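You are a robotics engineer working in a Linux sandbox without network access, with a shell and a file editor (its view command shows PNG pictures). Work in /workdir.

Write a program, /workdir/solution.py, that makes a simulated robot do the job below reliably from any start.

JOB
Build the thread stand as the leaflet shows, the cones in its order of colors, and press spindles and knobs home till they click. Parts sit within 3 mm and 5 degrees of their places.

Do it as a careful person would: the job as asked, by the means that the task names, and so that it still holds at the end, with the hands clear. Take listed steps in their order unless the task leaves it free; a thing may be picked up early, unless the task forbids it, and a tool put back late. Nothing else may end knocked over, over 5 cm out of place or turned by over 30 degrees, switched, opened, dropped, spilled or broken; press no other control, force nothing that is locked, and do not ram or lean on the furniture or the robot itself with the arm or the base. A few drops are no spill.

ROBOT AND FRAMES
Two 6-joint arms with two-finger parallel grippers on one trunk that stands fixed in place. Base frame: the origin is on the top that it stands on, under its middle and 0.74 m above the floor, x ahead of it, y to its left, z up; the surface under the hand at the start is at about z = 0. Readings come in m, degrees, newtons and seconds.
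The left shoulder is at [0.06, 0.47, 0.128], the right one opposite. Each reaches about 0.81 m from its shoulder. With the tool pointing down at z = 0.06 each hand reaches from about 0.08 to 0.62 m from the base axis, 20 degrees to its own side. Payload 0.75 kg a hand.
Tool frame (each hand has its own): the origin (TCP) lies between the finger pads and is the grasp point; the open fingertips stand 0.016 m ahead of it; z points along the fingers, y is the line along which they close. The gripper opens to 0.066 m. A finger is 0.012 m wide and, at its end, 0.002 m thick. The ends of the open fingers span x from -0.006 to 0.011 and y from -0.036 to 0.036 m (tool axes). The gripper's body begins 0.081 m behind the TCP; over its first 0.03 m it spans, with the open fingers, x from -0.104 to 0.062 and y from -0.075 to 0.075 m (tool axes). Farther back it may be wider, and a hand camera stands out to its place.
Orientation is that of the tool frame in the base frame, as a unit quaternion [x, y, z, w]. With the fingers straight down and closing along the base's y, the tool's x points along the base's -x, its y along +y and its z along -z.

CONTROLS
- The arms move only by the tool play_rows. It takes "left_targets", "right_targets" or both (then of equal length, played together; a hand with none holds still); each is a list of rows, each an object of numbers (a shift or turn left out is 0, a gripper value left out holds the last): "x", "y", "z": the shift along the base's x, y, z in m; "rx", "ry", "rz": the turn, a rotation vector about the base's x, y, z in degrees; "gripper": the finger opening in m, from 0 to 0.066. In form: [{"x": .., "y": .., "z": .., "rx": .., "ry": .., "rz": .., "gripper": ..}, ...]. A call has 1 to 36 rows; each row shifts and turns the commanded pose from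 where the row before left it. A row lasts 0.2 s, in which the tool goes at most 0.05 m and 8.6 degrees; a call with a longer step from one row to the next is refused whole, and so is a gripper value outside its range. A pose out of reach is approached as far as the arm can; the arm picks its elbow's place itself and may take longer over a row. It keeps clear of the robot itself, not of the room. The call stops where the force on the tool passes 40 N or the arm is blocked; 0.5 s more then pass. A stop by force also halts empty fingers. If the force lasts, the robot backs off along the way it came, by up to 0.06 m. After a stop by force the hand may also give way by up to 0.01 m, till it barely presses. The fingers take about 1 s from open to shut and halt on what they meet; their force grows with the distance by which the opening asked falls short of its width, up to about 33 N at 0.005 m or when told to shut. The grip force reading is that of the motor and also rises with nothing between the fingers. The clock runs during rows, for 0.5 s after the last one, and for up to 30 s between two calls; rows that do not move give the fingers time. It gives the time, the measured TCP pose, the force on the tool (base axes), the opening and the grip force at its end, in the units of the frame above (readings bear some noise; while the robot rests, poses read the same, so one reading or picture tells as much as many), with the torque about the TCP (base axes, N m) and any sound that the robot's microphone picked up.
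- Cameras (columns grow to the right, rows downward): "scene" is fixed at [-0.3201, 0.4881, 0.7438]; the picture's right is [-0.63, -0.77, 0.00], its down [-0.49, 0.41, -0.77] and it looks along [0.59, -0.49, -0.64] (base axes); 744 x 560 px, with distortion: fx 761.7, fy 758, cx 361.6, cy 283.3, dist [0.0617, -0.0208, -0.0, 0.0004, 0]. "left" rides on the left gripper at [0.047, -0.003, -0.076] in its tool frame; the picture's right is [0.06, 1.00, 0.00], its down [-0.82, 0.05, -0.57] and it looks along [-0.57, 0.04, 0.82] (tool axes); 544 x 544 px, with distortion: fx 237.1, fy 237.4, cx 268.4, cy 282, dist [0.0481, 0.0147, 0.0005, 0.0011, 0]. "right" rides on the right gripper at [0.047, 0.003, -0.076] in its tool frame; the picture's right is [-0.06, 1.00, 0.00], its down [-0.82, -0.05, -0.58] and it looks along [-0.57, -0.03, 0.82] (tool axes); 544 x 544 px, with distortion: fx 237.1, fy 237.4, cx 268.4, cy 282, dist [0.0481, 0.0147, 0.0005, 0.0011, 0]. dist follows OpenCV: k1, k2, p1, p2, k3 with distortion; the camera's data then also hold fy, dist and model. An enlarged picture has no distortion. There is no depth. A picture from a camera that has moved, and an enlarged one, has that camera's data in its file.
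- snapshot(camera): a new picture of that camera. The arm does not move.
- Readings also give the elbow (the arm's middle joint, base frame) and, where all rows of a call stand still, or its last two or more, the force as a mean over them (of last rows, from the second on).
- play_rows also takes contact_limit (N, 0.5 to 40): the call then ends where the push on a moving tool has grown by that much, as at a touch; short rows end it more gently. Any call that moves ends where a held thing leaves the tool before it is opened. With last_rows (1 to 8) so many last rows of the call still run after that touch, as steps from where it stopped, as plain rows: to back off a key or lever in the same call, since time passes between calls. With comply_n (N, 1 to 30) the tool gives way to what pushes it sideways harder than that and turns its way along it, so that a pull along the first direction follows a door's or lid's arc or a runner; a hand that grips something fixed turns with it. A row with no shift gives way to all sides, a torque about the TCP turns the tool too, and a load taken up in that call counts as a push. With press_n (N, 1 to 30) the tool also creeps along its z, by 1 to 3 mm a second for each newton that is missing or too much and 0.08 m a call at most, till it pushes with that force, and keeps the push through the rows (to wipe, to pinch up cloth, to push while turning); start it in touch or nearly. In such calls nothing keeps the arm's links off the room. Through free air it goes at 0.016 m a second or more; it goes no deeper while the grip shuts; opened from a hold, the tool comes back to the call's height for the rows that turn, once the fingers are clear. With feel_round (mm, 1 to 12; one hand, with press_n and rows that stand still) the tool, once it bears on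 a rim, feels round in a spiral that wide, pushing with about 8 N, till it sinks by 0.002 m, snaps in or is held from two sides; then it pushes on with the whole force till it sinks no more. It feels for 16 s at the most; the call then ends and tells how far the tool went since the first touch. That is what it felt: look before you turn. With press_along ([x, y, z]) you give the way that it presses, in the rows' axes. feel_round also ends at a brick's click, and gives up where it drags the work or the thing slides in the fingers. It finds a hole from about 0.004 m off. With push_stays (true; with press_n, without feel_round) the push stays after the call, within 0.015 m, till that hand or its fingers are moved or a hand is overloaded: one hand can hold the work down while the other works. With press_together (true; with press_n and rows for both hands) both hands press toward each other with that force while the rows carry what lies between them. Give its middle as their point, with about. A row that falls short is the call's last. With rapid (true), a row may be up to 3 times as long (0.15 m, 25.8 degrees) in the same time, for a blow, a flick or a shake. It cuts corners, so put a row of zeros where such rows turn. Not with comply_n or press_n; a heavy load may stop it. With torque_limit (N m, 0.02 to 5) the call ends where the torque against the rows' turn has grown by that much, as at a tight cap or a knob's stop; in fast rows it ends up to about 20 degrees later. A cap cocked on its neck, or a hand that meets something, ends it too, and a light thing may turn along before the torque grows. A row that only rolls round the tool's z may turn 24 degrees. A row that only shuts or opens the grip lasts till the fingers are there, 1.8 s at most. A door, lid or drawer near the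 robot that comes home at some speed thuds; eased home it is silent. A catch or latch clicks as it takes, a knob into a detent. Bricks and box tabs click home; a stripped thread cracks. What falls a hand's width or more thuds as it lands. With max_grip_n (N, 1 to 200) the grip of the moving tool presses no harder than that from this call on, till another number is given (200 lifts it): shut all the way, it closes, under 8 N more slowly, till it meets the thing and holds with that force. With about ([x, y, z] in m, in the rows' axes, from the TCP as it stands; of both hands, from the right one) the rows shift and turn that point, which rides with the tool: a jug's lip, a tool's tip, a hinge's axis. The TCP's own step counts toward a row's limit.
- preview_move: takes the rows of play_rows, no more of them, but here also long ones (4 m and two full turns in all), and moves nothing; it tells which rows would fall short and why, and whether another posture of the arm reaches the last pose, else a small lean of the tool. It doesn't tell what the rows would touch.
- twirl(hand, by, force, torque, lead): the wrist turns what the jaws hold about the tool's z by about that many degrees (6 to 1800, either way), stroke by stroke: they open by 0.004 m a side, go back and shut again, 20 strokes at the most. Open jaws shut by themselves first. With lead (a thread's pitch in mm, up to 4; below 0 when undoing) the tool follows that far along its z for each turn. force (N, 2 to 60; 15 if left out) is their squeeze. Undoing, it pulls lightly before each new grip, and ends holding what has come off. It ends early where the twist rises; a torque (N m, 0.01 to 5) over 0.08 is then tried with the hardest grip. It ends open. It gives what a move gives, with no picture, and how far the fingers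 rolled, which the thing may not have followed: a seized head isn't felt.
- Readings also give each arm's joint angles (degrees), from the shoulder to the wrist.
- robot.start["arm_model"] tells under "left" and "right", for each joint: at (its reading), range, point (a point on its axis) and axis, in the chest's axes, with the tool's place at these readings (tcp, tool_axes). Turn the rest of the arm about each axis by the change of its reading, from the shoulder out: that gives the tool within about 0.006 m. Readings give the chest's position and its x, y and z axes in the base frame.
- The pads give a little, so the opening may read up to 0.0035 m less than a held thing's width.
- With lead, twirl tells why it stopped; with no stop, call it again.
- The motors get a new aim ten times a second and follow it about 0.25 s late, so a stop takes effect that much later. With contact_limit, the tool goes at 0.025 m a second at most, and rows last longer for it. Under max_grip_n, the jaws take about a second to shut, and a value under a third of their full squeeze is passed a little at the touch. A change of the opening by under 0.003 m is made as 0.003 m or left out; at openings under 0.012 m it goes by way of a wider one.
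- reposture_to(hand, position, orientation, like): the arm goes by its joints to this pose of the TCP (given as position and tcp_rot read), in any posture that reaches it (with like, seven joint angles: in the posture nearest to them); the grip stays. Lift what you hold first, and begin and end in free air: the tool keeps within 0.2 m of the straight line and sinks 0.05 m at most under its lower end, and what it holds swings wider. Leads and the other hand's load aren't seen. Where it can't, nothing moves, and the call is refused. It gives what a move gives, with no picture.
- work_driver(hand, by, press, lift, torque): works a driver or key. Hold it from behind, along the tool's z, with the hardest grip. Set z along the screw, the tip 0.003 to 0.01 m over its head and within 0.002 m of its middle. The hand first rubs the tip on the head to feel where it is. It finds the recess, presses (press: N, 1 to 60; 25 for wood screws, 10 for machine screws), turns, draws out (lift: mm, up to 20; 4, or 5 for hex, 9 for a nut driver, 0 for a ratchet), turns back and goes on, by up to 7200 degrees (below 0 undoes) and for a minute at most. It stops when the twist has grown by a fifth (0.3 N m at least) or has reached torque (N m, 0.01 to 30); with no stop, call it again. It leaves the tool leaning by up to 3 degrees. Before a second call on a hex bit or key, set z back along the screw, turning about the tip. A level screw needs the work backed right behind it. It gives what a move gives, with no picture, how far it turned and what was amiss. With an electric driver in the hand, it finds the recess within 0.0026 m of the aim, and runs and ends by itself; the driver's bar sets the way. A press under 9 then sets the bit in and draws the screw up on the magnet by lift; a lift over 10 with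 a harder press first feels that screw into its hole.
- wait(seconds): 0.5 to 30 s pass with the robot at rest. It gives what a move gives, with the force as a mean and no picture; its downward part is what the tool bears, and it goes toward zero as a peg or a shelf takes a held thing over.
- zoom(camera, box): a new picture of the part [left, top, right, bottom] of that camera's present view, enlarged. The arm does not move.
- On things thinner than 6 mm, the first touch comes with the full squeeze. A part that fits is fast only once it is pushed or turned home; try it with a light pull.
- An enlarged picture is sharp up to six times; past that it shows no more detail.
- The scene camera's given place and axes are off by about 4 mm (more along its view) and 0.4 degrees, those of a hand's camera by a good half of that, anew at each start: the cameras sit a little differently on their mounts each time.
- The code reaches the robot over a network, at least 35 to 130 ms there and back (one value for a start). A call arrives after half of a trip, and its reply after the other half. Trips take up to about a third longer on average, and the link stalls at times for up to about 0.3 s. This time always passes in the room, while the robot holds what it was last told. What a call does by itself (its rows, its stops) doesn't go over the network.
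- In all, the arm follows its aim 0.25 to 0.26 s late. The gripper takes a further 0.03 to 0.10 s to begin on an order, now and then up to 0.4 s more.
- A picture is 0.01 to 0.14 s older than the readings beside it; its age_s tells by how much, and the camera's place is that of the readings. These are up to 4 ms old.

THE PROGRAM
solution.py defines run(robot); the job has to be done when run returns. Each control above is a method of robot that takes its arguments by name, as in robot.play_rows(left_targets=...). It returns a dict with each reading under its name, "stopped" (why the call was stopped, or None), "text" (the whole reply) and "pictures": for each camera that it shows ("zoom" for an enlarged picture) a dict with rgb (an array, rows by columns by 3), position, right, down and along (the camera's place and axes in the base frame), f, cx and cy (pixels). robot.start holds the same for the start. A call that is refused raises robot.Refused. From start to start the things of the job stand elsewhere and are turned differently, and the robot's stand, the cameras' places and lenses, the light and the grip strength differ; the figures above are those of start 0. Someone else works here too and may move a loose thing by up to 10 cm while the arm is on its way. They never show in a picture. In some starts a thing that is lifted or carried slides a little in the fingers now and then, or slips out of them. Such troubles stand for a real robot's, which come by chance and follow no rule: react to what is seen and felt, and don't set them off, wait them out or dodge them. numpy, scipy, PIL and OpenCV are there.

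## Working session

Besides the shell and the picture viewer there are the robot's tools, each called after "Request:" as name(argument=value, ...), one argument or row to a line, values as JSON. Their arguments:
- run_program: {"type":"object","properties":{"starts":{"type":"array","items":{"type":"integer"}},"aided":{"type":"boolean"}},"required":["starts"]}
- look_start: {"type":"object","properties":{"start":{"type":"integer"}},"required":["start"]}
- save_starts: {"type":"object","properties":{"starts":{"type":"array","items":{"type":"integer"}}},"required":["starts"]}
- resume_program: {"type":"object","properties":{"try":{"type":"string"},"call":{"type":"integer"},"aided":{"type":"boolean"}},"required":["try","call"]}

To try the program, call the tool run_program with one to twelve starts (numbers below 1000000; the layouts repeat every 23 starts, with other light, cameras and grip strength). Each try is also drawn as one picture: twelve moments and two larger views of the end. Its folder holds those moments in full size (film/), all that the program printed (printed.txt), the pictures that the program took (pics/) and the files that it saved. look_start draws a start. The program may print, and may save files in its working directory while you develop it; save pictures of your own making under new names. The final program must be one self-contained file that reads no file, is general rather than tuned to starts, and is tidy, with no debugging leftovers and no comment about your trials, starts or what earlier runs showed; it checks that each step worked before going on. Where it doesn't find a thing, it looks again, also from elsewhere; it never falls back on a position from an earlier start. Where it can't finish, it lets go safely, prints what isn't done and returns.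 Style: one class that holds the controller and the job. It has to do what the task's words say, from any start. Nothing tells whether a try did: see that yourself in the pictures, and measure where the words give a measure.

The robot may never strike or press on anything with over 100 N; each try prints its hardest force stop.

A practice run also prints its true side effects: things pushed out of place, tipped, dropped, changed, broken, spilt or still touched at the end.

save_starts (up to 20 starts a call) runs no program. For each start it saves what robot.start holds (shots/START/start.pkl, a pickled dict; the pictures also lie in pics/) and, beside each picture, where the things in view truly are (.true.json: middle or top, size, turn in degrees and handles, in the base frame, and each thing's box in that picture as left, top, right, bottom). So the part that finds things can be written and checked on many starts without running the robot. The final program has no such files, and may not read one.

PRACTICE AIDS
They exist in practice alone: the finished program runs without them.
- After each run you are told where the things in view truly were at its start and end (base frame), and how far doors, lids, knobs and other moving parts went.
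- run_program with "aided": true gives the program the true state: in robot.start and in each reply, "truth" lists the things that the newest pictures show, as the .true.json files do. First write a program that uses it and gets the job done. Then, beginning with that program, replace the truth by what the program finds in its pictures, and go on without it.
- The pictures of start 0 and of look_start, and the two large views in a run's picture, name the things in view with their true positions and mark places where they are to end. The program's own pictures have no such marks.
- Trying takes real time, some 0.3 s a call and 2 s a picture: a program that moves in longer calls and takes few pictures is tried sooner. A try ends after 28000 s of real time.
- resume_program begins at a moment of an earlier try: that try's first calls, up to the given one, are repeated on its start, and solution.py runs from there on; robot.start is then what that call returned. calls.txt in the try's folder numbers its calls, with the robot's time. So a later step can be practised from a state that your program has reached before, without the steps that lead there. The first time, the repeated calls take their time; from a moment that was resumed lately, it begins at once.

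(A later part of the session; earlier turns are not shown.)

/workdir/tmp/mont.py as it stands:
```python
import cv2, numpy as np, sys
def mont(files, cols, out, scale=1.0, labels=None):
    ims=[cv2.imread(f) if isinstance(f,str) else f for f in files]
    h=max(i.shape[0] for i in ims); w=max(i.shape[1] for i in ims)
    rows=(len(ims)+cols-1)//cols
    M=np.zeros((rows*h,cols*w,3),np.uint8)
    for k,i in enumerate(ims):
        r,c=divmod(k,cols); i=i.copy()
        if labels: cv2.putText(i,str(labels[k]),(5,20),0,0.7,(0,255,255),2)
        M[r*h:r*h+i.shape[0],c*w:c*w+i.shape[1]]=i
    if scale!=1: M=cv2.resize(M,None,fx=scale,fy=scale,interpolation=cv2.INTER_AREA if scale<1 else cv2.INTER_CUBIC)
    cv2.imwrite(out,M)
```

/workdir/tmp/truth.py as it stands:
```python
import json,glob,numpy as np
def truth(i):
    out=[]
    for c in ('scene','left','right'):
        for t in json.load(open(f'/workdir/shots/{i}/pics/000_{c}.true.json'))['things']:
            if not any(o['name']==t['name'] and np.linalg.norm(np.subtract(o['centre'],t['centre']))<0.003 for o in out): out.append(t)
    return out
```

```bash
cd /workdir && cat src/75*
```

```text
    # ---- Measuring parts

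    def close_up(self, hand, balls):
        return self.look(hand, np.concatenate([balls[:, :3] + balls[:, 3:] * way for way in np.r_[np.eye(3), -np.eye(3)]]))

    def measure(self, name, views, spread, pivot=(0, 0, 0), reach=0.004, least=0.35, shifts=()):
        """Fits a thing to the views near where the map has it, or at one of the shifts from there if that fits clearly better.

        Notes the pose, and tells whether the thing was found."""
        thing = self.things[name]
        fit, *others = (fit_pose(views, thing.kind, shifted(self.pose(name), shift), spread, (reach, reach / 2, 0.001, 0.0005), pivot, self.screen(name))
                        for shift in (0, *shifts))
        fit = max((other for other in others if other.count > fit.count + 8 and other.share > fit.share + 0.1), key=lambda other: other.count, default=fit)
        LOG("  measure", name, round(fit.share, 2), fit.count, (carry(fit.pose, pivot) - carry(self.pose(name), pivot)) * 1e3, np.degrees(fit.pose[:2, 2]), np.sqrt(np.diag(fit.cover))[:3] * 1e3)  # dev
        found = fit.share > least and fit.count > 55 * least
        if found:
            self.note(name, fit.pose, thing.on)
        return found

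    def locate(self, hand, name):
        """Measures where a part is, from close by; one on its side may have rolled. It counts as lost if it is not there."""
        thing, upward = self.things[name], np.abs(self.pose(name)[2, :3])
        rolls = np.outer((-0.02, -0.01, 0.01, 0.02), unit(np.cross(UP, self.pose(name)[:3, 2]))) if upward[2] < 0.7 else ()
        swing = 0.003 + 0.007 * (thing.kind in RODS) + 0.04 * upward
        spread = np.r_[0.004 - 0.0025 * upward, swing * (1, 1, thing.kind == "bar")]
        pivot = GRIP[thing.kind].heights[0] if upward[2] > 0.7 else ROLLER[thing.kind][0]
        view = self.close_up(hand, self.balls([name]) + (0, 0, 0, 0.01 * (upward[2] < 0.7)))
        thing.lost = not self.measure(name, [view], spread, pivot * UP, 0.005, 0.18 if thing.stray else 0.3, rolls)
        return not thing.lost

    def measure_hold(self, hand):
        """Measures how the held part sits in the fingers, where it may have slid or swung; tells whether it was seen."""
        name, width = self.held(hand), self.width(hand)
        thing, grip = self.things[name], GRIP[self.things[name].kind]
        if width < 0.3 * grip.width:
            return False
        view = self.close_up(hand, self.balls([name]) + (0, 0, 0, 0.008))
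        pivot, best, best_score = carry(inverse(thing.local), TIP - grip.depth * UP), None, 0.25
        spread = (0.002, 0.0007, 0.003, 0.015, 0.05, 0.02 * (name == "bar"))
        squash = min(1.0, (width + 0.001) / grip.width) if grip.pinch else 1.0
        for doubt, T in hold_changes(thing.kind, view.tool @ thing.local, pivot):
            if best_score + doubt > 0.68:
                break
            fit = fit_pose([view], thing.kind, T, spread, (0.003, 0.0015, 0.0007, 0.0005), pivot, squash=squash)
            if fit.share - doubt > best_score and fit.count > 20:
                best, best_score = fit, fit.share - doubt
        LOG("  hold", name, "unseen") if best is None else LOG("  hold", name, round(best.share, 2), best.count, "moved", (inverse(view.tool) @ best.pose - thing.local)[:3, 3] * 1e3, np.degrees((inverse(view.tool) @ best.pose - thing.local)[:3, 2]), "w", round(self.width(hand) * 1e3, 1))  # dev
        if best:
            thing.local = inverse(view.tool) @ best.pose
        return best is not None

    def check_hold(self, hand):
        if not self.measure_hold(hand):
            raise RuntimeError(f"the {self.held(hand)} is not seen in the fingers")

    def slid(self, name, hold):
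        """How far any point of a held part has moved since it was held so."""
        points = BALLS[self.things[name].kind][:, :3]
        return np.linalg.norm(carry(self.things[name].local, points) - carry(hold, points), axis=1).max()

    def measure_base(self, views, hole):
        """Measures the base afresh, true above all at that hole; tells whether it was seen."""
        at = np.array([HOLE_X[hole], 0, 0])
        self.things["base"].local[2, 3] = BASE_TOP
        slides = np.outer((-0.03, -0.02, -0.01, 0.01, 0.02, 0.03), self.pose("base")[:3, 0])
        seen = self.measure("base", views, (0.003, 0.003, 0.0008, 0.003, 0.003, 0.01), at, shifts=slides)
        R = turn_z(yaw_of(self.pose("base")))
        self.things["base"].local = frame(carry(self.pose("base"), at) - R @ at, R)
        return seen

    def rod_in(self, hole):
        return self.part_at("spindle", hole) or self.part_at("post", hole)

    def top(self, name):
        """The middle of a turned part's top, in its own frame."""
        return TURNED[self.things[name].kind].outline[-1][0] / 1000 * UP

    def find_mouth(self, hand, hole, wide):
        """Measures the point at which a part enters: the hole's mouth, or the top of the rod in it, which may lean."""
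        rod = self.rod_in(hole)
        mouth = carry(self.pose("base"), (HOLE_X[hole], 0, 0))
        view = self.close_up(hand, self.balls([rod]) + (0, 0, 0, 0.012) if rod else np.array([[*mouth, 0.03]]))
        seen = self.measure_base([wide, view], hole)
        if rod:
            self.note(rod, frame(self.seat(self.things[rod].kind, hole)[:3, 3], self.pose(rod)[:3, :3]), "base")
            if self.measure(rod, [view], (0.0004, 0.0004, 0.0004, 0.012, 0.012, 0), least=0.25) or (seen and self.things[rod].home):
                return carry(self.pose(rod), self.top(rod))
        if not seen:
            self.things["base"].lost = True
            raise RuntimeError("the base is not where it was")
        if rod:
            self.lose(rod)
            raise RuntimeError(f"the {rod} is not seen in its hole")
        return carry(self.pose("base"), (HOLE_X[hole], 0, 0))

    def front_post(self, R):
        """The hole of the post that lies ahead of a hand that holds the bar with these axes."""
        return 5 * int(R[:, 0] @ self.pose("base")[:3, 0] < 0)

    def measure_rear_post(self, hand, R):
        """Carries the bar past the post that will be out of sight behind the hand, and measures that post."""
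        hole = 5 - self.front_post(R)
        tip = carry(self.pose(self.rod_in(hole)), self.top(self.rod_in(hole)))
        goal = frame(tip - R @ (self.arm[hand].mount[:3, 3] + (-0.03, 0.045 * np.sign(R[0, 1]), 0.16)), R)
        if self.strain(hand, goal) < 20:
            self.travel(hand, goal, rest=3)
            self.find_mouth(hand, hole, self.look(hand))

    def claim_seat(self, name):
        """Notes a part as seated if it sits at a free seat that it may have; tells whether it does."""
        thing, catch = self.things[name], SEAT[self.things[name].kind].catch
        for hole in self.holes(thing.kind):
            off = inverse(self.seat(thing.kind, hole)) @ self.pose(name)
            straight = off[2, 2] > np.cos(np.radians(1.3 if thing.kind == "post" else 5)) and (name != "bar" or abs(off[1, 0]) < 0.03)
            if (straight and np.hypot(*off[:2, 3]) < 0.005 and abs(off[2, 3] - catch) < 0.0027 + catch
                    and name in self.candidates(thing.kind, hole) and not self.part_at(thing.kind, hole)):
                self.note(name, self.pose(name), "base")
                thing.hole, thing.stray = hole, False
                return True
        return False

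    # ---- Handling parts

    def layout(self):
        return np.array([np.zeros(3) if thing.lost else self.pose(name)[:3, 3] for name, thing in self.things.items() if thing.on not in HANDS])

    def unmoved(self, layout):
        return np.abs(self.layout() - layout).max() < 0.006

    def pick(self, grasp):
        """Takes a part and lifts it; does nothing more once things turn out to have been moved."""
        hand, name = grasp.hand, grasp.name
        thing, grip = self.things[name], GRIP[self.things[name].kind]
        LOG("pick", name, hand, "lean %.0f" % np.degrees(np.arccos(np.clip(-grasp.hold[2, 2], -1, 1))), "cost %.1f" % grasp.total, "" if grasp.stop is None else f"stop {grasp.stop[:3, 3] * 1e3} {grasp.stop[:3, 2]}", "gape", grasp.gape, np.array(grasp.out).ravel() * 1e3)  # dev
        self.note(name, grasp.pose, thing.on)
        layout = self.layout()

        def goal(back):
            return self.pose(name) @ inverse(grasp.hold) @ frame((0, 0, -back))

        def still_there():
            found = self.locate(hand, name)
            self.notice([self.look(hand)])
            return found and not self.claim_seat(name) and self.unmoved(layout)

        self.park(HANDS[hand == "left"])
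        self.travel(hand, grasp.watch, opening=grasp.gape, rest=3)
        if not still_there():
            return
        if np.linalg.norm(goal(grasp.back)[:3, 3] - grasp.watch[:3, 3]) > 0.015:
            self.glide(hand, goal(grasp.back), 0.09, rest=2)
            if not still_there():
                return
        self.settle(hand, goal(grasp.back - 0.004), TIP, 0.0012)
        self.glide(hand, goal(0), 0.04)
        if np.linalg.norm(self.miss(hand, goal(0), TIP)) < 0.01:
            self.settle(hand, goal(0), TIP, 0.001, 4)
        LOG("  at grasp", self.miss(hand, goal(0), TIP) * 1e3)  # dev
        if np.linalg.norm(self.miss(hand, goal(0), TIP)) > 0.006:
            self.glide(hand, goal(grasp.back), 0.06)
            raise RuntimeError(f"the {hand} hand did not reach the {name}")
        width = self.pinch(hand, grip.pinch) if grip.pinch else self.grip(hand, 0)
        LOG("  width", width * 1e3, self.state[hand + "_finger_force"])  # dev
        if not -0.005 < width - grip.width < 0.003:
            self.let_go(hand, grasp.gape, grasp.back)
            self.lose(name)
            raise RuntimeError(f"the fingers missed the {name}")
        T = self.tool(hand)
        hold = inverse(T) @ self.pose(name)
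        if thing.kind in TURNED:
            hold = hold @ frame(R=turn_z(np.arctan2(-hold[1, 0], hold[1, 1])))
        hold[1, 3] -= carry(hold, (0, 0, carry(inverse(hold), TIP)[2]))[1]
        thing.on, thing.local, self.offers = hand, hold, 0
        for shift in grasp.out:
            self.glide(hand, shifted(T, shift), 0.04, rest=2)
        planned = bottom(self.balls([name]))
        self.check_hold(hand)
        sunk = planned - bottom(self.balls([name]))
        if sunk > 0.008:
            self.glide(hand, shifted(self.tool(hand), sunk * UP), 0.04)

    def let_go(self, hand, opening, back):
        self.grip(hand, min(opening, OPEN))
        self.glide(hand, self.tool(hand) @ frame((0, 0, -back)), 0.06, rest=1)

    def upright(self, hand, R):
        """The tool axes nearest to R in which the held part stands straight."""
        return turn(np.cross(R @ self.things[self.held(hand)].local[:3, 2], UP)) @ R

    def set_down(self, hand, pose):
        """Sets the held part down on the table, unless the place turns out to be taken or the hold to have changed."""
        name, layout = self.held(hand), self.layout()
        thing = self.things[name]
        planned, goal = thing.local, self.setting(hand, name, thing.local, pose).tool
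        LOG("set down", name, pose[:3, 3] * 1e3, pose[:3, 2])  # dev
        if goal is None:
            return
        self.travel(hand, shifted(goal, CRUISE * UP), rest=2)
        self.notice([self.look(hand)])
        seen = self.measure_hold(hand)
        if self.unmoved(layout) and self.slid(name, planned) < 0.004:
            goal = goal @ planned @ inverse(thing.local)
            self.glide(hand, shifted(goal, 0.008 * UP), 0.07 if seen else 0.02, touching=not seen)
            if seen and np.linalg.norm(self.miss(hand, goal, TIP)) > 0.018:
                self.shunned.append(goal)
                raise RuntimeError(f"the {hand} hand did not reach the table")
            self.glide(hand, shifted(goal, -0.002 * UP), 0.02, touching=True)
            LOG("  down at", self.pose(name)[:3, 3] * 1e3)  # dev
            back = self.backing(thing.kind, thing.local)
            self.note(name, shifted(self.pose(name), (pose[2, 3] - self.pose(name)[2, 3]) * UP))
            thing.stray = pose[2, 2] < 0.99 or thing.kind in (*RODS, "bar")
            self.let_go(hand, GRIP[thing.kind].width + 0.012, back)
            if not self.locate(hand, name):
                self.lose(name)

    def put_away(self, hand):
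        """Sets the held part down at any bare place: at rest if that can be done, else as it hangs in the fingers."""
        name = self.held(hand)
        thing = self.things[name]
        hanging = [resting_pose(thing.kind, spot, tool_axes(heading) @ thing.local[:3, :3])
                   for spot in self.free_spots(name, [hand]) for heading in np.radians(np.arange(0, 360, 60))]
        for poses in (self.stops(name, [hand], lying=True), hanging):
            setting = min((self.setting(hand, name, thing.local, pose) for pose in poses), key=lambda setting: setting.cost, default=None)
            if setting and setting.tool is not None:
                return self.set_down(hand, setting.pose)
        raise RuntimeError(f"no way to set the {name} down")

    def alignment(self, hand, hole, R, wide):
        """The tool frame, turned about as R, at which the held part begins to enter, and its points that do."""
        name, R = self.held(hand), self.upright(hand, R)
        hold = self.things[name].local
        if name != "bar":
            return frame(self.find_mouth(hand, hole, wide) - R @ hold[:3, 3], R), hold[None, :3, 3]
        self.find_mouth(hand, self.front_post(R), wide)
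        posts = [self.rod_in(hole) for hole in (0, 5)]
        tips = np.array([carry(self.pose(post), self.top(post)) for post in posts])
        if abs(np.linalg.norm(tips[1] - tips[0]) - np.ptp(HOLE_X)) > 0.0045:
            self.lose(min(posts, key=lambda post: self.pose(post)[2, 2]))
            raise RuntimeError("a post leans too far for the bar")
        along, wanted = R @ hold[:3, 0], unit(tips[1] - tips[0])
        R = turn_z(np.cross(along, wanted)[2] / (along @ wanted)) @ R
        return frame(tips.mean(0) - R @ hold[:3, 3], R), carry(hold, np.outer(HOLE_X[::5], (1, 0, 0)))

    def enter(self, hand, goal, feet):
        """Brings the feet down just past the goal frame, on the arc along which the shoulder alone moves them; tells whether they went in."""
        thing, shoulder = self.things[self.held(hand)], self.arm[hand].shoulder
        hold, reach, axis = thing.local, carry(goal, feet).mean(0) - shoulder, turn_z(arm_angles(shoulder, goal)[0])[:, 1]
        stride, deepest = 0.002 if GRIP[thing.kind].pinch else 0.004, 0.008 * np.clip(reach[:2] @ reach[:2] / 0.22, 1, 1.8)

        def swung(height):
            return frame(shoulder, turn(axis * height / np.cross(axis, reach)[2])) @ frame(-shoulder) @ goal

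        self.glide(hand, swung(0.009), 0.04)
        for height in (0.0065, 0.004, 0.002):
            self.steer(hand, swung(height), feet)
        astray, lag = True, 0.0
        trace = []  # dev
        for _ in range(9):
            if astray:
                self.settle(hand, swung(0.002), feet, 0.0005 + 0.0002 * len(feet))
                trace.append(self.miss(hand, goal, feet).ravel() * 1e3)  # dev
                depth = reached = 0.002
            self.steer(hand, swung(-depth), feet, touching=True)
            miss = self.miss(hand, goal, feet)
            trace.append(miss.ravel() * 1e3)  # dev
            before, reached = reached, miss[:, 2].mean()
            if reached < -0.0015 and thing.kind not in RODS:
                lag = (carry(thing.local @ inverse(hold), feet) - feet) @ goal[2, :3] if self.measure_hold(hand) else np.inf
            entered = reached < -0.0037 and (miss[:, 2] + lag).max() < -0.0025
            if entered or np.max(lag) > 0.002 or (depth >= deepest and reached > before - 0.0003):
                break
            astray = reached > -0.001 and np.hypot(*miss[:, :2].T).max() > 0.0013
            depth = min(depth + (stride if reached < 0.001 else 0.002), deepest)
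        LOG("  try", *np.round(trace, 1), "lag", np.round(lag * 1e3, 1))  # dev
        return entered

    def mate(self, hand, hole, seating):
        """Brings the held part over its hole or rod, feels it in, lowers it and lets go."""
        name, layout = self.held(hand), self.layout()
        thing, seat = self.things[name], SEAT[self.things[name].kind]
        LOG("mate", name, hole, "cost %.1f" % seating.cost, seating.drop)  # dev
        self.offers += 1
        planned, clicks = thing.local, self.clicks
        if name == "bar":
            self.measure_rear_post(hand, seating.tool[:3, :3])
        high = shifted(seating.hover, 0.04 * UP)
        if thing.kind == "post" and self.strain(hand, high) < 20:
            self.travel(hand, high, rest=2)
            self.check_hold(hand)
            if self.slid(name, planned) > 0.008:
                return
        self.travel(hand, seating.hover, rest=3)
        wide = self.look(hand)
        self.notice([wide])
        self.check_hold(hand)
        if not self.unmoved(layout) or self.slid(name, planned) > 0.008:
            return
        hold, (goal, feet) = thing.local, self.alignment(hand, hole, seating.tool[:3, :3], wide)
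        if not self.enter(hand, shifted(goal, self.luck.normal(0, min(0.0003 * self.unrest, 0.001), 3) * (1, 1, 0)), feet):
            self.glide(hand, shifted(goal, HOVER * UP), 0.04)
            raise RuntimeError(f"the {name} did not go in")
        seated = shifted(goal, goal[:3, :3] @ (hold - thing.local)[:3, 3] + (seat.catch + seating.drop - seat.slide) * UP)
        for _ in range(3):
            self.glide(hand, shifted(seated, -0.001 * UP), 0.03, touching=True, rest=1)
            short = self.miss(hand, seated, feet)[:, 2].mean()
            if short < 0.002:
                break
        LOG("  lowered", self.miss(hand, seated, feet).ravel() * 1e3, INFO(self, hand))  # dev
        if thing.kind in RODS and self.clicks == clicks and self.measure_hold(hand):
            short = self.pose(name)[2, 3] - self.seat(thing.kind, hole)[2, 3]
            LOG("  foot short", round(short * 1e3, 1))  # dev
        if short > {"bar": 0.006, "spindle": 0.011, "post": 0.011}.get(thing.kind, np.inf):
            self.glide(hand, shifted(goal, HOVER * UP), 0.02)
            raise RuntimeError(f"the {name} did not go down")
        back = self.backing(thing.kind, thing.local)
        self.note(name, shifted(self.seat(thing.kind, hole), seat.catch * UP))
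        self.let_go(hand, GRIP[thing.kind].width + 0.012, back)
        tilt = 0.01 if thing.kind in RODS else 0.005
        view = self.close_up(hand, self.balls([name]))
        if not (self.measure(name, [view], (0.001, 0.001, 0.003, tilt, tilt, 0.01 * (name == "bar"))) and self.claim_seat(name)):
            self.lose(name)
            raise RuntimeError(f"the {name} is not seen at its seat")
        thing.home = self.clicks > clicks

    def press(self, name):
        """Presses a part home with the tips of the shut fingers, harder and harder till it clicks."""
        thing, top, stances = self.things[name], carry(self.pose(name), self.top(name)), []
        for hand in HANDS:
            frames = [frame(top - R @ TIP, R) for R in (tool_axes(heading) for heading in np.radians(np.arange(0, 360, 12)))]
            cost, T = self.stance(hand, frames, lambda T: [shifted(T, 0.03 * UP)], 0, name)
            stances.append((cost + 10 * np.linalg.norm(top - self.arm[hand].shoulder), hand, T))
        cost, hand, T = min(stances, key=lambda stance: stance[0])
        if T is None:
            raise RuntimeError(f"no way to press the {name}")
        LOG("press", name, hand, "cost %.1f" % cost)  # dev
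        self.park(HANDS[hand == "left"])
        self.travel(hand, shifted(T, 0.03 * UP), opening=0, rest=3)
        wide, layout = self.look(hand), self.layout()
        self.notice([wide])
        if not self.unmoved(layout):
            return
        view = self.close_up(hand, self.balls([name]) + (0, 0, 0, 0.01))
        self.measure_base([wide, view], thing.hole)
        if not self.measure(name, [view], (0.001, 0.001, 0.0015, 0.012, 0.012, 0)):
            self.lose(name)
            raise RuntimeError(f"the {name} is not seen at its seat")
        goal = shifted(T, carry(self.pose(name), self.top(name)) - top)
        top, clicks, q = carry(goal, TIP), self.clicks, arm_angles(self.arm[hand].shoulder, goal)
        self.glide(hand, shifted(goal, 0.008 * UP), 0.05)
        self.settle(hand, shifted(goal, 0.003 * UP), TIP, 0.0008)
        self.steer(hand, shifted(goal, -0.002 * UP), TIP, touching=True)
        for force in (12, 22, 28, 33, 38, 43, 48):
            stopped = self.drive(hand, [q], rest=1, push=(top, -force * UP))
            LOG("  push", force, self.miss(hand, goal, TIP) * 1e3, INFO(self, hand), self.clicks - clicks)  # dev
            if stopped or self.clicks > clicks or np.linalg.norm(self.miss(hand, goal, TIP)) > 0.008:
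                break
        self.drive(hand, [q], touching=True)
        self.glide(hand, shifted(goal, 0.03 * UP), 0.05, rest=1)
        if self.clicks == clicks:
            raise RuntimeError(f"the {name} did not click")
        thing.home = True
        self.note(name, shifted(self.pose(name), -SEAT[thing.kind].catch * UP), "base")
```

```bash
cd /workdir && cat src/70* src/80* src/99* exp/full.py exp/dev.py
```

```text
    # ---- Planning grips

    def strain(self, hand, T):
        """How awkward a tool frame is for the arm; infinite out of reach."""
        q = self.solve(hand, T)
        if q is None or q[2] < np.radians(34):
            return np.inf
        q = np.degrees(q)
        return (max(58 - q[2], q[2] - 145, 0) / 13) ** 2 + (q[3] / 70) ** 2 + (q[5] / 150) ** 2 + (max(35 - q[4], q[4] - 108, 0) / 12) ** 2

    def reluctance(self, T):
        """What trouble adds to a tool frame's cost: something by chance, and much where the hand has failed before."""
        failures = sum(np.linalg.norm((T - other)[:3, 3]) < 0.03 and np.abs(T - other).max() < 0.25 for other in self.shunned)
        return self.luck.random() * self.unrest + 12 * failures

    @staticmethod
    def backing(kind, hold):
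        """How far the tool must go back along its fingers for them to be clear of the thing."""
        balls = carry_balls(hold, BALLS[kind])
        return next((d for d in np.arange(0.015, 0.14, 0.005) if gap_to_boxes(hand_boxes(0), frame((0, 0, -d)), balls) > 0.008), 0.14)

    def stance(self, hand, frames, way, opening, name, floor=0.0, least=0.002):
        """The cost and frame of the best of the tool frames for handling a thing; way(T) gives the other frames that the tool must pass."""
        balls, boxes = self.scenery([name], floor), hand_boxes(opening)
        best = np.inf, None
        for strain, T in sorted(((self.strain(hand, T) + self.reluctance(T), T) for T in frames), key=lambda pair: pair[0]):
            if strain >= best[0]:
                break
            passed = [T, *way(T)]
            strain = (strain + max(self.strain(hand, P) for P in passed)) / 2
            gap = 0.02
            for P in passed if strain < best[0] else ():
                gap = min(gap, self.gap(hand, self.solve(hand, P), balls, boxes, floor=floor))
                if gap < least:
                    break
            cost = strain + ((0.02 - gap) / 0.009) ** 2 + max(0.002 - gap, 0) / 0.0003
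            if gap >= least and cost < best[0]:
                best = cost, T
        return best

    @staticmethod
    def turnings(kind):
        return [frame(R=turn_z(a)) for a in np.radians(np.arange(0, 360, {"bar": 180, "spindle": 6}.get(kind, 12)))]

    @staticmethod
    def from_above(frames, opening, floor, roll=0.1):
        """Those of the tool frames whose fingers point down and close about level, raised as far as the fingertips need."""
        frames = [T for T in frames if abs(T[2, 1]) < roll and T[2, 2] < -0.55]
        lifts = [max(0, floor + 0.001 - undersides(hand_boxes(opening), T).min()) for T in frames]
        return [shifted(T, lift * UP) for T, lift in zip(frames, lifts) if lift < 0.006]

    def way_out(self, name, pose):
        """The shifts that free a part: first along the table if something lies over it, then up."""
        load = carry_balls(pose, BALLS[self.things[name].kind])
        balls = self.scenery([name], bottom(load))

        def gap(shift):
            return gap_to_balls(load + np.r_[shift, 0], balls)

        need = min(gap(np.zeros(3)), 0.002) - 0.002
        for far, a in [(0, 0), *product(np.arange(0.02, 0.08, 0.01), np.radians(np.arange(0, 360, 30)))]:
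            slide = far * turn_z(a)[:, 0]
            if (all(gap(slide + z * UP) > (0.005 if far else need) for z in np.arange(0.005, 0.1, 0.005))
                    and all(gap(share * slide) > need for share in (0.25, 0.5, 0.75, 1))):
                return [slide] * bool(far) + [slide + next((z for z in (0.04, 0.06, 0.08) if gap(slide + z * UP) > 0.002), 0.1) * UP]
        return [0.04 * UP]

    def grasps(self, name, pose, tight=False):
        """The ways to take a part that lies at the pose, the cheapest first; tight ones may brush against what is next to it."""
        kind, found = self.things[name].kind, []
        grip, floor = GRIP[kind], max(0.0, bottom(carry_balls(pose, BALLS[kind])) - 0.005 * (kind == "bar"))
        gape, out = grip.width + 0.007 if tight else grip.gape, self.way_out(name, pose)
        heights = grip.heights if pose[2, 2] > 0.7 else sorted(grip.heights, key=lambda height: abs(height - ROLLER[kind][0]))
        for hand, way_up, lean in product(HANDS, self.alike(kind, pose), np.radians(grip.leans)):
            R, seats = tool_axes(0, lean), lean < 1
            for height in heights:
                G = frame(height * UP - R @ (TIP - grip.depth * UP), R)
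                frames = self.from_above([way_up @ Z @ G for Z in self.turnings(kind)], gape, floor, 0.45 if tight or kind == "bar" else 0.1)
                blind = unit(carry(inverse(G @ self.arm[hand].mount), -HOVER * UP))[2] < 0.705
                if not frames or (seats and blind) or gap_to_boxes([b[-4:] for b in hand_boxes(gape)], G, BALLS[kind]) < 0.005:
                    continue
                back = self.backing(kind, inverse(G))

                def way(T):
                    far = max(back, (CRUISE - T[2, 3]) / -T[2, 2] + 0.02)
                    return [T @ frame((0, 0, -d)) for d in np.linspace(far, 0, 4, endpoint=False)] + [shifted(T, shift) for shift in out]

                cost, T = self.stance(hand, frames, way, gape, name, floor, -0.004 if tight else 0.002)
                if T is not None:
                    awkward = min(lean / (0.3 if kind == "pad" else 0.45), 2.5) ** 2 + (height != heights[0])
                    found.append(Record(hand=hand, name=name, pose=way_up, tool=T, hold=inverse(T) @ way_up, watch=way(T)[0],
                                        back=back, gape=gape, out=out, seats=seats, stop=None, cost=cost + awkward))
                    if cost < 2:
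                        break
        return sorted(found, key=lambda grasp: grasp.cost)

    def seat(self, kind, hole):
        """Where a part belongs."""
        return self.pose("base") @ frame((0 if kind == "bar" else HOLE_X[hole], 0, SEAT[kind].z))

    def aside(self, hand, kind, hold, T):
        """The shift that takes a part, held so over its seat, out of the camera's line of sight to the mouth."""
        if kind == "bar":
            return -0.028 * np.sign(T[0, 1]) * T[:3, 1]
        ahead, eye = unit(np.cross(T[:3, 1], UP)), T[:3, :3] @ (self.arm[hand].mount - hold)[:3, 3]
        radius = max(r for _, r in TURNED[kind].outline) / 1000
        return max(radius + 0.008 + HOVER * (eye @ ahead) / (eye[2] + HOVER), 0) * ahead

    def seating(self, hand, name, hold, hole):
        """The best way to seat a part that is held so; a ring may be let go a little early, a rod may hover aside to show its hole."""
        kind = self.things[name].kind
        seat, back, best = self.seat(kind, hole), self.backing(kind, hold), Record(cost=np.inf)
        mouth, screen = carry(self.pose("base"), ring_edge((HOLE_X[hole], 0, 0), 0.008, 6)[:, :3]), self.screen(name, "base")
        for drop, sidestep in product((0, 0.008, 0.016, 0.024) if kind in ("pad", "cone") else [0], (0, 0.04, -0.04) if kind in RODS else [0]):
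            rise, extra = SEAT[kind].slide + HOVER - drop, drop / 0.008 + abs(sidestep) / 0.04

            def way(T):
                return [shifted(T, rise * UP + self.aside(hand, kind, hold, T) + sidestep * T[:3, 1]), shifted(T, rise / 2 * UP),
                        T @ frame((0, 0, -back / 2)), T @ frame((0, 0, -back))]

            if extra < best.cost and hold[2, 2] < -0.45:
                frames = [shifted(seat @ Z @ inverse(hold), drop * UP) for Z in self.turnings(kind)]
                frames = [T for T in frames if kind not in RODS or not blocked((way(T)[0] @ self.arm[hand].mount)[:3, 3], mouth, screen).any()]
                cost, T = self.stance(hand, frames, way, GRIP[kind].width + 0.012, name, BASE_TOP)
                if cost + extra < best.cost:
                    best = Record(cost=cost + extra, tool=T, hover=way(T)[0], drop=drop)
        return best

    def setting(self, hand, name, hold, pose):
        """The best way to set a part that is held so down on the table at the pose."""
        kind = self.things[name].kind
        back, opening = self.backing(kind, hold), GRIP[kind].width + 0.012

        def way(T):
            return [shifted(T, CRUISE * UP), shifted(T, CRUISE / 2 * UP), T @ frame((0, 0, -back))]

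        frames = self.from_above([pose @ Z @ inverse(hold) for Z in self.turnings(kind)], opening, 0, 0.2)
        roomy = frames and gap_to_balls(carry_balls(pose, BALLS[kind]), self.scenery([name])) > 0.012
        cost, T = self.stance(hand, frames if roomy else [], way, opening, name)
        return Record(cost=cost + 6 * (kind in RODS and pose[2, 2] > 0.7), tool=T, pose=pose)

    def direct(self, grasps, hole):
        """The cheapest of the grasps with which a part can be seated at once, or None."""
        best = None
        for grasp in grasps:
            if grasp.seats and (best is None or grasp.cost < best.total):
                total = grasp.cost + self.seating(grasp.hand, grasp.name, grasp.hold, hole).cost
                if total < (best.total if best else np.inf):
                    best = Record(**vars(grasp), total=total)
        return best

    def free_spots(self, name, hands):
        """Bare places on the table, the roomiest and nearest to those hands first."""
        spots = np.array([(x, y, 0.02) for x in np.arange(0.05, 0.46, 0.01) for y in np.arange(-0.36, 0.361, 0.01)])
        balls = self.scenery([name])
        room = np.array([(np.linalg.norm(balls[:, :3] - spot, axis=1) - balls[:, 3]).min() for spot in spots]) - GRIP[self.things[name].kind].width / 2
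        far = np.max([np.abs(np.linalg.norm(spots - self.arm[hand].shoulder, axis=1) - 0.38) for hand in hands], 0)
        cost = np.where(room > 0.015, (np.maximum(far - 0.1, 0) / 0.05) ** 2 + (np.maximum(0.06 - room, 0) / 0.02) ** 2, np.inf)
        for _ in range(6):
            if np.isfinite(cost.min()):
                spot = spots[cost.argmin()]
                cost[np.linalg.norm(spots - spot, axis=1) < 0.05] = np.inf
                yield spot * (1, 1, 0)

    def stops(self, name, hands, lying):
        """Poses in which a part can rest at bare places: upright, and also lying if that is asked for."""
        kind = self.things[name].kind
        turns = [turn_z(np.pi / 2)]
        if lying and kind != "pad":
            tilt = {"bar": 0, "cone": np.radians(95.3)}.get(kind, np.pi / 2)
            turns += [turn_z(a) @ turn_y(tilt) for a in np.radians(np.arange(0, 360, 60))]
        return [resting_pose(kind, spot, R) for spot in self.free_spots(name, hands) for R in turns]

    def plan(self, name, hole):
        """How to take a part: for its seat, or for a stop on the table from where it can be taken better."""
        thing, pose = self.things[name], self.pose(name)
        grasps = self.grasps(name, pose) or (self.grasps(name, pose, tight=True) if thing.stray or self.unrest else [])
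        best = self.direct(grasps, hole)
        if grasps and (best is None or (best.total > grasps[0].cost + 4 and (thing.stray or thing.kind in ("pad", "cone", "knob")))):
            hands = {grasps[0].hand, HANDS[bool(self.seat("pad", hole)[1, 3] < 0)]}
            for stop in self.stops(name, hands, lying=pose[2, 2] < 0.7 or thing.kind in (*RODS, "bar")):
                settings = [(grasp, self.setting(grasp.hand, name, grasp.hold, stop)) for grasp in grasps[:6]]
                grasp, setting = min(settings, key=lambda pair: pair[0].cost + pair[1].cost)
                total = grasp.cost + setting.cost + 3
                if total < (best.total if best else np.inf):
                    then = self.direct(self.grasps(name, stop), hole)
                    total += then.total if then else 40 + 10 * self.luck.random() - 10 * stop[2, 2]
                    if total < (best.total if best else np.inf):
                        best = Record(**{**vars(grasp), "stop": stop}, total=total)
        return best

    # ---- The job

    def holes(self, kind):
        """The holes at which parts of a kind belong, in the order in which they are served."""
        rising = [int(hole) for hole in np.argsort(carry(self.pose("base"), np.outer(HOLE_X, (1, 0, 0)))[:, 1])]
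        inner, ends = rising[1:5], rising[::5]
        return {"spindle": inner, "pad": inner[::-1], "cone": inner, "post": ends, "bar": [0], "knob": ends[::-1]}[kind]

    def candidates(self, kind, hole):
        """The parts that may still go to that hole."""
        return [name for name, thing in self.things.items()
                if thing.kind == kind and thing.hole is None and (kind != "cone" or thing.colour == self.order[hole - 1])]

    def part_at(self, kind, hole):
        return next((name for name, thing in self.things.items() if thing.kind == kind and thing.hole == hole), None)

    def open_steps(self):
        """What is still to do, in the leaflet's order."""
        steps = []
        for kind in ("spindle", "pad", "cone", "post", "bar", "knob"):
            parts = {hole: self.things.get(self.part_at(kind, hole)) for hole in self.holes(kind)}
            steps += [("fit", kind, hole) for hole, part in parts.items() if not part]
            steps += [("press home", kind, hole) for hole, part in parts.items() if SEAT[kind].catch and not (part and part.home)]
        return steps

    def fetch(self, kind, hole):
        """Takes a part for that hole, one that has gone astray first, and sets it down again if it needs another grip."""
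        names = [name for name in self.candidates(kind, hole) if not self.things[name].lost]
        for group in ([name for name in names if self.things[name].stray], [name for name in names if not self.things[name].stray]):
            grasp = min(filter(None, (self.plan(name, hole) for name in group)), key=lambda grasp: grasp.total, default=None)
            if grasp:
                try:
                    self.pick(grasp)
                except RuntimeError:
                    self.shunned.append(grasp.tool)
                    raise
                if grasp.stop is not None and self.held(grasp.hand):
                    self.set_down(grasp.hand, grasp.stop)
                return
        raise RuntimeError(f"no {kind} can be taken")

    def advance(self, action, kind, hole):
        """Makes the next move toward a step; a part that will not go in is set down and taken anew."""
        hand = next(filter(self.held, HANDS), None)
        if hand:
            name = self.held(hand)
            wanted = action == "fit" and name in self.candidates(kind, hole) and self.offers < 10 and not self.things["base"].lost
            seating = self.seating(hand, name, self.things[name].local, hole) if wanted else None
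            if seating and seating.cost < np.inf:
                self.mate(hand, hole, seating)
            else:
                self.put_away(hand)
        elif self.missing():
            self.search()
        elif action == "fit":
            self.fetch(kind, hole)
        else:
            self.press(self.part_at(kind, hole))

    def recover(self):
        """Finds out whether a part that was carried is still in the fingers."""
        for hand in filter(self.held, HANDS):
            name = self.held(hand)
            self.play(hand, [{}] * 4)
            if not self.measure_hold(hand) and self.grip(hand, 0) < 0.004:
                self.note(name, shifted(self.pose(name), -bottom(self.balls([name])) * UP))
                self.lose(name)

    def prepare(self):
        self.find_base()
        self.calibrate()
        CHECKPOINT(self, "calibrated")  # dev
        self.survey()
        CHECKPOINT(self, "surveyed")  # dev

    def build(self):
        """Works through the open steps, with other choices after each trouble."""
        tries = Counter()
        while True:
            step = next((step for step in self.open_steps() if step[0] == "fit" or tries[step] < 5), None)
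            if step is None or tries[step] == 30:
                return
            if step[1] == STOP_AT: return  # dev
            if not tries[step]:
                self.unrest = 0.0
            CHECKPOINT(self, step)  # dev
            tries[step] += 1
            try:
                self.advance(*step)
            except RuntimeError as trouble:
                LOG("TROUBLE", trouble)  # dev
                self.unrest += 0.7
                self.recover()

    def lower_and_release(self, hand):
        """Lowers the held part straight down till it bears on something, and lets go."""
        name = self.held(hand)
        thing = self.things[name]
        back = self.backing(thing.kind, thing.local)
        self.glide(hand, shifted(self.tool(hand), -bottom(self.balls([name])) * UP), 0.02, touching=True, contact_limit=12)
        self.lose(name)
        self.let_go(hand, GRIP[thing.kind].width + 0.012, back)

    def withdraw(self):
        """Sets down what is still held and takes both hands out of the way, open."""
        for hand in sorted(HANDS, key=lambda hand: not self.held(hand)):
            for release in (self.put_away, self.put_away, self.lower_and_release):
                try:
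                    if self.held(hand):
                        release(hand)
                    if not self.held(hand):
                        self.park(hand)
                        self.grip(hand, OPEN)
                        break
                except RuntimeError as trouble:
                    print(f"While withdrawing: {trouble}.")

    def run(self):
        try:
            self.prepare()
            self.build()
            undone = [f"{action} the {kind}" + f" at hole {hole + 1} of 6" * (kind != "bar") for action, kind, hole in self.open_steps()]
        except RuntimeError as trouble:
            undone = [f"build the stand ({trouble})"]
        self.withdraw()
        print("Not done: " + "; ".join(undone) + "." if undone else "The thread stand is built.")


def run(robot):
    ThreadStand(robot).run()
def run(robot):
    s=start_dev(robot)
    def job():
        s.prepare(); s.build(); s.withdraw()
        if s.open_steps(): raise RuntimeError(str(s.open_steps()[:2]))
    finish_dev(s,job)


import pickle, time, os
np.set_printoptions(precision=2,suppress=True,linewidth=200)
def pack(v):
    d={k:x for k,x in vars(v).items() if k in ('camera','f','centre','pose','tool','read_joints')}
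    d['png']=cv2.imencode('.png',v.colours.astype(np.uint8))[1].tobytes(); d['free']=cv2.imencode('.png',v.free)[1].tobytes()
    return d
def save_state(s,name):
    d={k:v for k,v in vars(s).items() if k not in('robot',)}
    d['state']={k:v for k,v in s.state.items() if k!='pictures'}
    pickle.dump(d,open(name,'wb'))
def load_state(robot,path):
    s=ThreadStand.__new__(ThreadStand); vars(s).update(pickle.load(open(path,'rb'))); s.robot=robot; s.log=[]
    if not hasattr(s,'things'):
        s.things={name: Record(kind=kind, colour=colour, on=None, local=None, lost=True, hole=None, home=False) for name, kind, colour in THINGS}
        s.note('base',s.base); s.order=None; s.clicks=0; s.luck=np.random.default_rng(0); s.unrest=0
    for t in s.things.values():
        if not hasattr(t,'stray'): t.stray=False
    s.fixtures=np.concatenate([TRUNK, *(carry_balls(frame(arm.shoulder * (1, 1, 0)), FOOT) for arm in s.arm.values())])
    if not hasattr(s,'shunned'): s.shunned=[]
    if not hasattr(s,'searches'): s.searches=Counter(); s.offers=0
    return s
def resume(robot,run,name='state.pkl'):
    s=load_state(robot,f'/workdir/runs/{run}/{name}'); s.state=robot.start; s.views=[]
    for h,a in s.arm.items():
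        if not hasattr(a,'command'): s.rebase(h)
    return s
def snap(s,cam,points=None,border=0.1):
    v=s.look(cam,points,border); s.views.append(pack(v)); pickle.dump(s.views,open('views.pkl','wb')); return v
def around(p,r,h=0): return [np.add(p,d) for d in ((r,0,0),(-r,0,0),(0,r,0),(0,-r,0),(r,0,h),(-r,0,h),(0,r,h),(0,-r,h))]
def info(s,h): 
    st=s.state
    return f"t{st['t']:.1f} p{s.tool(h)[:3,3]*1e3} F{np.array(st[h+'_ft_force'])} w{st[h+'_grip_width']*1e3:.1f} g{st[h+'_finger_force']} stop={st['stopped']}"
def gauge(s,c):
    b=carry(s.base,(0,-.006,0)); a=np.arctan2(b[1],b[0])-np.arctan2(c[1],c[0])
    return lambda *p: turn_z(a)@np.array(p,float)
def fitpart(v,kind,T,spread,reaches=(0.004,0.002,0.001,0.0005),**k):
    return fit_pose(v if isinstance(v,list) else [v],lambda eye:turned_edges(kind,eye),T,spread,reaches,**k)
def extra(s):
    return [l for l in s.state['text'].split('\n') if not l.startswith(('left','right','chest','t:'))]
STOP_AT=None
VERBOSE=False
DEV=Record(calls=0,t=0,file=None,views={},notes=[])
def LOG(*a):
    line=f"[{DEV.calls} {DEV.t:.0f}s] "+' '.join(map(str,a))
    if DEV.file: DEV.file.write(line+'\n'); DEV.file.flush()
    elif os.environ.get('V'): print(line)
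    if a[0] in('TROUBLE','GONE','STOPPED') and not(a[0]=='STOPPED' and 'left the tool' in line): DEV.notes.append(line[:70].replace('TROUBLE the ',''))
def INFO(s,h):
    st=s.state
    return f"F{np.array(st[h+'_ft_force'])} w{st[h+'_grip_width']*1e3:.1f} stop={st['stopped']}"
def CHECKPOINT(s,what):
    if DEV.file and not os.path.exists(f'state_{DEV.calls}.pkl'):
        LOG('checkpoint',what); save_state(s,f'state_{DEV.calls}.pkl'); pickle.dump(DEV.views,open('meta.pkl','wb'))
class Counted:
    def __init__(s,robot): s.r=robot; s.start=robot.start; s.Refused=robot.Refused
    def __getattr__(s,k):
        def call(**kw):
            DEV.calls+=1
            out=getattr(s.r,k)(**kw); DEV.t=out.get('t',DEV.t)
            for l in out['text'].splitlines():
                if l.startswith('heard') and 'snap' not in l: LOG('HEARD',l)
            if out.get('stopped'): LOG('stopped' if 'in row 1 ' in out['stopped'] and 'left the tool' in out['stopped'] and len(list(kw.values())[0])==1 else 'STOPPED',out['stopped'][:70])
            return out
        return call
def start_dev(robot,run=None,call=0):
    DEV.file=open('log.txt','w'); DEV.calls=call; robot=Counted(robot)
    mv=ThreadStand.make_view
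    def make_view(s,camera,picture):
        v=mv(s,camera,picture)
        DEV.views[DEV.calls]=dict({k:x for k,x in vars(v).items() if k in ('camera','f','centre','pose','tool','read_joints')},
            free=cv2.imencode('.png',v.free)[1].tobytes(),things=pickle.dumps(s.things),state={k:x for k,x in s.state.items() if k not in('pictures','truth')})
        return v
    ThreadStand.make_view=make_view
    if run is None: return ThreadStand(robot)
    return resume(robot,run,f'state_{call}.pkl' if os.path.exists(f'/workdir/runs/{run}/state_{call}.pkl') else 'state.pkl')
def finish_dev(s,job):
    import traceback
    t=time.process_time()
    try: job(); msg='finished'
    except RuntimeError as e: msg='GAVE UP: '+str(e)
    except Exception as e: msg=str(e) if type(e).__name__=='Cut' else traceback.format_exc()[-500:]
    LOG(msg); CHECKPOINT(s,'end'); pickle.dump(DEV.views,open('meta.pkl','wb'))
    print('; '.join(DEV.notes[:10])); print(msg,f'calls {DEV.calls} cpu {time.process_time()-t:.0f}')
```

```bash
cd /workdir && cat tmp/off.py && cat tmp/lg.sh && W=170 tmp/lg.sh 059_start115 575 640 | head -60; ls tmp/*.py | tr '\n' ' '
```

```text
import sys,pickle,glob,json,re,os; sys.path.insert(0,'/workdir/tmp')
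import numpy as np
exec(''.join(open(f).read() for f in sorted(glob.glob('/workdir/src/[0-8]*.py'))))
exec(open('/workdir/exp/dev.py').read())
from truth import truth
from mont import mont
np.set_printoptions(precision=2,suppress=True,linewidth=200)
def loadpic(path):
    j=json.load(open(path[:-4]+'.json')); j={k:(np.array(v,float) if isinstance(v,list) else v) for k,v in j.items()}
    j['rgb']=cv2.imread(path)[:,:,::-1].copy(); return j
class Fake:
    Refused=Exception
    def __init__(s,st): s.start=pickle.load(open(f'/workdir/shots/{st%23}/start.pkl','rb'))
def unpack(d):
    rgb=cv2.imdecode(np.frombuffer(d['png'],np.uint8),1)
    v=new_view(rgb); v.rgb=rgb; vars(v).update({k:x for k,x in d.items() if k not in('png','free')})
    v.free&=cv2.imdecode(np.frombuffer(d['free'],np.uint8),0)
    return v
def draw(v,T,edges,im=None,col=(255,0,0)):
    im=v.colours.astype(np.uint8) if im is None else im
    if isinstance(edges,str): edges=model_edges(edges,carry(inverse(T),v.pose[:3,3]))
    for p in project(v,carry(T,edges[:,:3])):
        if np.abs(p).max()<2000: cv2.circle(im,(int(p[0]*16),int(p[1]*16)),12,col,-1,cv2.LINE_AA,4)
    return im
def views_of(run,name='views.pkl'): return [unpack(d) for d in pickle.load(open(f'/workdir/runs/{run}/{name}','rb'))]
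def show(ims,cols,scale=1,out='/workdir/tmp/m.png'):
    ims=[cv2.resize(np.ascontiguousarray(i[:,:,::-1] if i.ndim==3 else np.dstack([i]*3)).astype(np.uint8),None,fx=scale,fy=scale,interpolation=cv2.INTER_AREA if scale<1 else cv2.INTER_CUBIC) for i in ims]
    h=max(i.shape[0] for i in ims); w=max(i.shape[1] for i in ims); rows=-(-len(ims)//cols)
    M=np.zeros((rows*h,cols*w,3),np.uint8)
    for k,i in enumerate(ims):
        cv2.putText(i,str(k),(3,14),0,0.5,(0,255,255),1); M[k//cols*h:k//cols*h+i.shape[0],k%cols*w:k%cols*w+i.shape[1]]=i
    cv2.imwrite(out,M)
def RUN(i): return f"{'026' if i<12 else '027'}_start{i}"
def state_of(run,name='state.pkl'):
    return load_state(None,f'/workdir/runs/{run}/{name}')
def truth_in(s,i):
    tr=truth(i%23); c=[t for t in tr if 'base' in t['name']][0]['centre']
    b=carry(s.pose('base'),(0,-.006,0)); a=np.arctan2(b[1],b[0])-np.arctan2(c[1],c[0])
    out=[]
    for t in tr:
        k={'thread stand base':'base','felt pad':'pad','embroidery cone':'cone','thread guide bar':'bar','guide post':'post','spindle':'spindle','post knob':'knob','parts block':'rack'}.get(t['name'],t['name'])
        p=turn_z(a)@t['centre']; p[2]=t['foot_top_z'][0]
        out.append((k,frame(p,turn_z(np.radians(t['yaw'])+a))))
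    return out
def run_view(run,call):
    M=pickle.load(open(f'/workdir/runs/{run}/meta.pkl','rb')); m=M[call]
    files=sorted(glob.glob(f'/workdir/runs/{run}/pics/*_zoom.png'),key=lambda f:int(os.path.basename(f).split('_')[0]))
    files=files[-len(M):]
    rgb=cv2.imread(files[list(M).index(call)])[:,:,::-1].copy()
    v=new_view(rgb); v.rgb=rgb; vars(v).update({k:x for k,x in m.items() if k not in('free','things')})
    v.free&=cv2.imdecode(np.frombuffer(m['free'],np.uint8),0); v.things=pickle.loads(m['things'])
    return v
def state_at(run,call):
    v=run_view(run,call); f=sorted(glob.glob(f'/workdir/runs/{run}/state_*.pkl'),key=lambda f:int(f.split('_')[-1][:-4]))[-1]
    s=load_state(None,f); s.things=v.things; s.state=v.state
    return s,v
def overlay(run,call,names=None):
    s,v=state_at(run,call); im=v.rgb.copy()
    for n,t in s.things.items():
        if t.local is not None and n!='rest' and (names is None or n in names):
            T=s.pose(n); e=model_edges(t.kind,carry(inverse(T),v.pose[:3,3])); e=e[in_sight(v,carry(T,e[:,:3]),s.screen(n))]
            if len(e): draw(v,T,e,im)
    return im
#!/bin/bash
# lg.sh RUN from to [pattern to exclude]
awk -v a=$2 -v b=$3 '{c=substr($1,2)+0; if(c>=a&&c<=b) print}' /workdir/runs/$1/log.txt | grep -vE "checkpoint${4:+|$4}" | sed -E '/measure|inspected|likely/s/\] \[[^]]*\]$/]/; s/  +/ /g; s/\[ /[/g' | cut -c1-${W:-140}
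[576 891s] measure bar 0.96 194 [-0.31 -1.02 0.13] [-0.15 0.14]
[579 894s] measure bar 0.94 185 [-0.07 0.49 -0.61] [-0.13 0.04]
[583 898s] at grasp [0.54 0.18 0.41]
[584 899s] width 21.1 33.0
[586 901s] hold bar 0.91 163 moved [-0.34 -0.06 -0.06] [0.12 -0.21 -0.06] w 21.1
[586 901s] mate bar 0 cost 0.3 0
[589 907s] measure base 0.62 58 [-1.77 -29.95 -0.01] [0. -0.]
[589 907s] measure post 2 0.0 0 [0. 0. 0.] [-0.15 0.16]
[589 907s] TROUBLE the post 2 is not seen in its hole
[591 909s] hold bar 0.78 141 moved [-0.06 0.02 0.05] [0.01 -0.14 -0. ] w 21.1
[591 909s] set down bar [50. -210. 1.] [0. 0. 1.]
[594 915s] hold bar 0.88 159 moved [0.08 0. -0.06] [-0. 0.01 0. ] w 21.1
[596 919s] down at [50.86 -209.98 4.29]
[599 922s] measure bar 0.95 186 [-0.04 -1.01 0.37] [0.16 0.01]
[601 927s] likely post 0.67 [263.97 -156.87 103.67]
[601 927s] likely post 0.56 [244.72 -41.07 31.77]
[601 927s] likely post 0.53 [310.55 -83.79 7.13]
[601 927s] likely post 0.46 [246.39 -42.93 100.64]
[602 927s] inspected post 2 1 0.31 [263.65 -167.88 85.56]
[603 927s] inspected post 2 1 0.49 [267.73 -154.75 105.75]
[604 927s] inspected post 2 1 0.38 [237.84 -38.41 100.34]
[605 927s] inspected post 2 1 0.4 [300.97 -69.07 27.54]
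[607 936s] likely post 0.69 [264.64 -156.77 102.3 ]
[607 936s] likely post 0.34 [245.9 -60.76 42.15]
[607 936s] likely post 0.34 [263.43 -162.09 30.75]
[607 936s] likely post 0.26 [238.4 -45.46 109.06]
[608 936s] inspected post 2 2 0.37 [263.36 -155.7 97.61]
[610 943s] likely post 0.52 [257.91 -157.02 104.37]
[610 943s] likely post 0.46 [244.96 -41.11 28.38]
[610 943s] likely post 0.37 [263.06 -158.39 23.77]
[610 943s] likely post 0.34 [237.56 -91.06 99.03]
[611 943s] inspected post 2 3 0.27 [262.57 -156.72 99.02]
[613 951s] likely post 0.4 [679.34 -367.48 40.6 ]
[613 951s] likely post 0.32 [425.3 -49.63 43.24]
[613 951s] likely post 0.32 [217.41 -202.36 87.81]
[613 951s] likely post 0.24 [263.93 -114.38 42.46]
[614 951s] inspected post 2 1 0.16 [270.98 -175.42 132.41]
[615 951s] inspected post 2 1 0.37 [664.83 -359.86 54.13]
[616 951s] inspected post 2 1 0.24 [422.51 -74.73 74.45]
[617 951s] inspected post 2 1 0.37 [257.25 -175.47 78.49]
[619 959s] likely post 0.56 [241.88 -42.93 31.41]
[619 959s] likely post 0.53 [288.18 -73.16 80.82]
[619 959s] likely post 0.48 [201.62 -104.59 83.77]
[619 959s] likely post 0.47 [396.01 38.85 61.18]
[620 959s] inspected post 2 1 0.4 [210.06 -61.64 98.53]
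[621 959s] inspected post 2 1 0.22 [275.09 -66.73 97.71]
[622 959s] inspected post 2 1 0.16 [210.14 -108.47 105.87]
[624 968s] likely post 0.58 [314.15 -99.94 96.81]
[624 968s] likely post 0.52 [433.08 -23.9 62.62]
[624 968s] likely post 0.51 [309.45 -49.03 43.49]
[624 968s] likely post 0.45 [319.45 8.89 99.73]
[625 968s] inspected post 2 1 0.42 [315.71 -106.07 124.83]
[626 968s] inspected post 2 1 0.4 [432.75 -19.39 63.93]
[627 968s] inspected post 2 1 0.32 [310.31 -22.51 57.93]
[629 975s] likely post 0.38 [302.42 -110.76 22.31]
[629 975s] likely post 0.32 [314.55 -99.5 101.28]
[629 975s] likely post 0.28 [307.86 -26.72 32.61]
[629 975s] likely post 0.26 [247.14 -115.92 97.21]
[630 975s] inspected post 2 2 0.33 [301.31 -103.15 19.04]
[633 986s] likely post 0.41 [304.19 -104.44 30.88]
tmp/30_old.py tmp/a.py tmp/an1.py tmp/an2.py tmp/an3.py tmp/an4.py tmp/an5.py tmp/basefit.py tmp/chk.py tmp/dims.py tmp/dims2.py tmp/dv.py tmp/e1.py tmp/ed.py tmp/ev.py tmp/final_v1.py tmp/geo.py tmp/h1.py tmp/h2.py tmp/h3.py tmp/h4.py tmp/h5.py tmp/h6.py tmp/kin.py tmp/mont.py tmp/off.py tmp/ov.py tmp/ov2.py tmp/ov3.py tmp/planall.py tmp/plansp.py tmp/plot.py tmp/posts.py tmp/rack.py tmp/slides.py tmp/st.py tmp/st2.py tmp/st3.py tmp/stat.py tmp/t_hold.py tmp/t_post.py tmp/t_rack.py tmp/t_tilt.py tmp/t_x.py tmp/t_z.py tmp/t_z2.py tmp/truth.py 
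```

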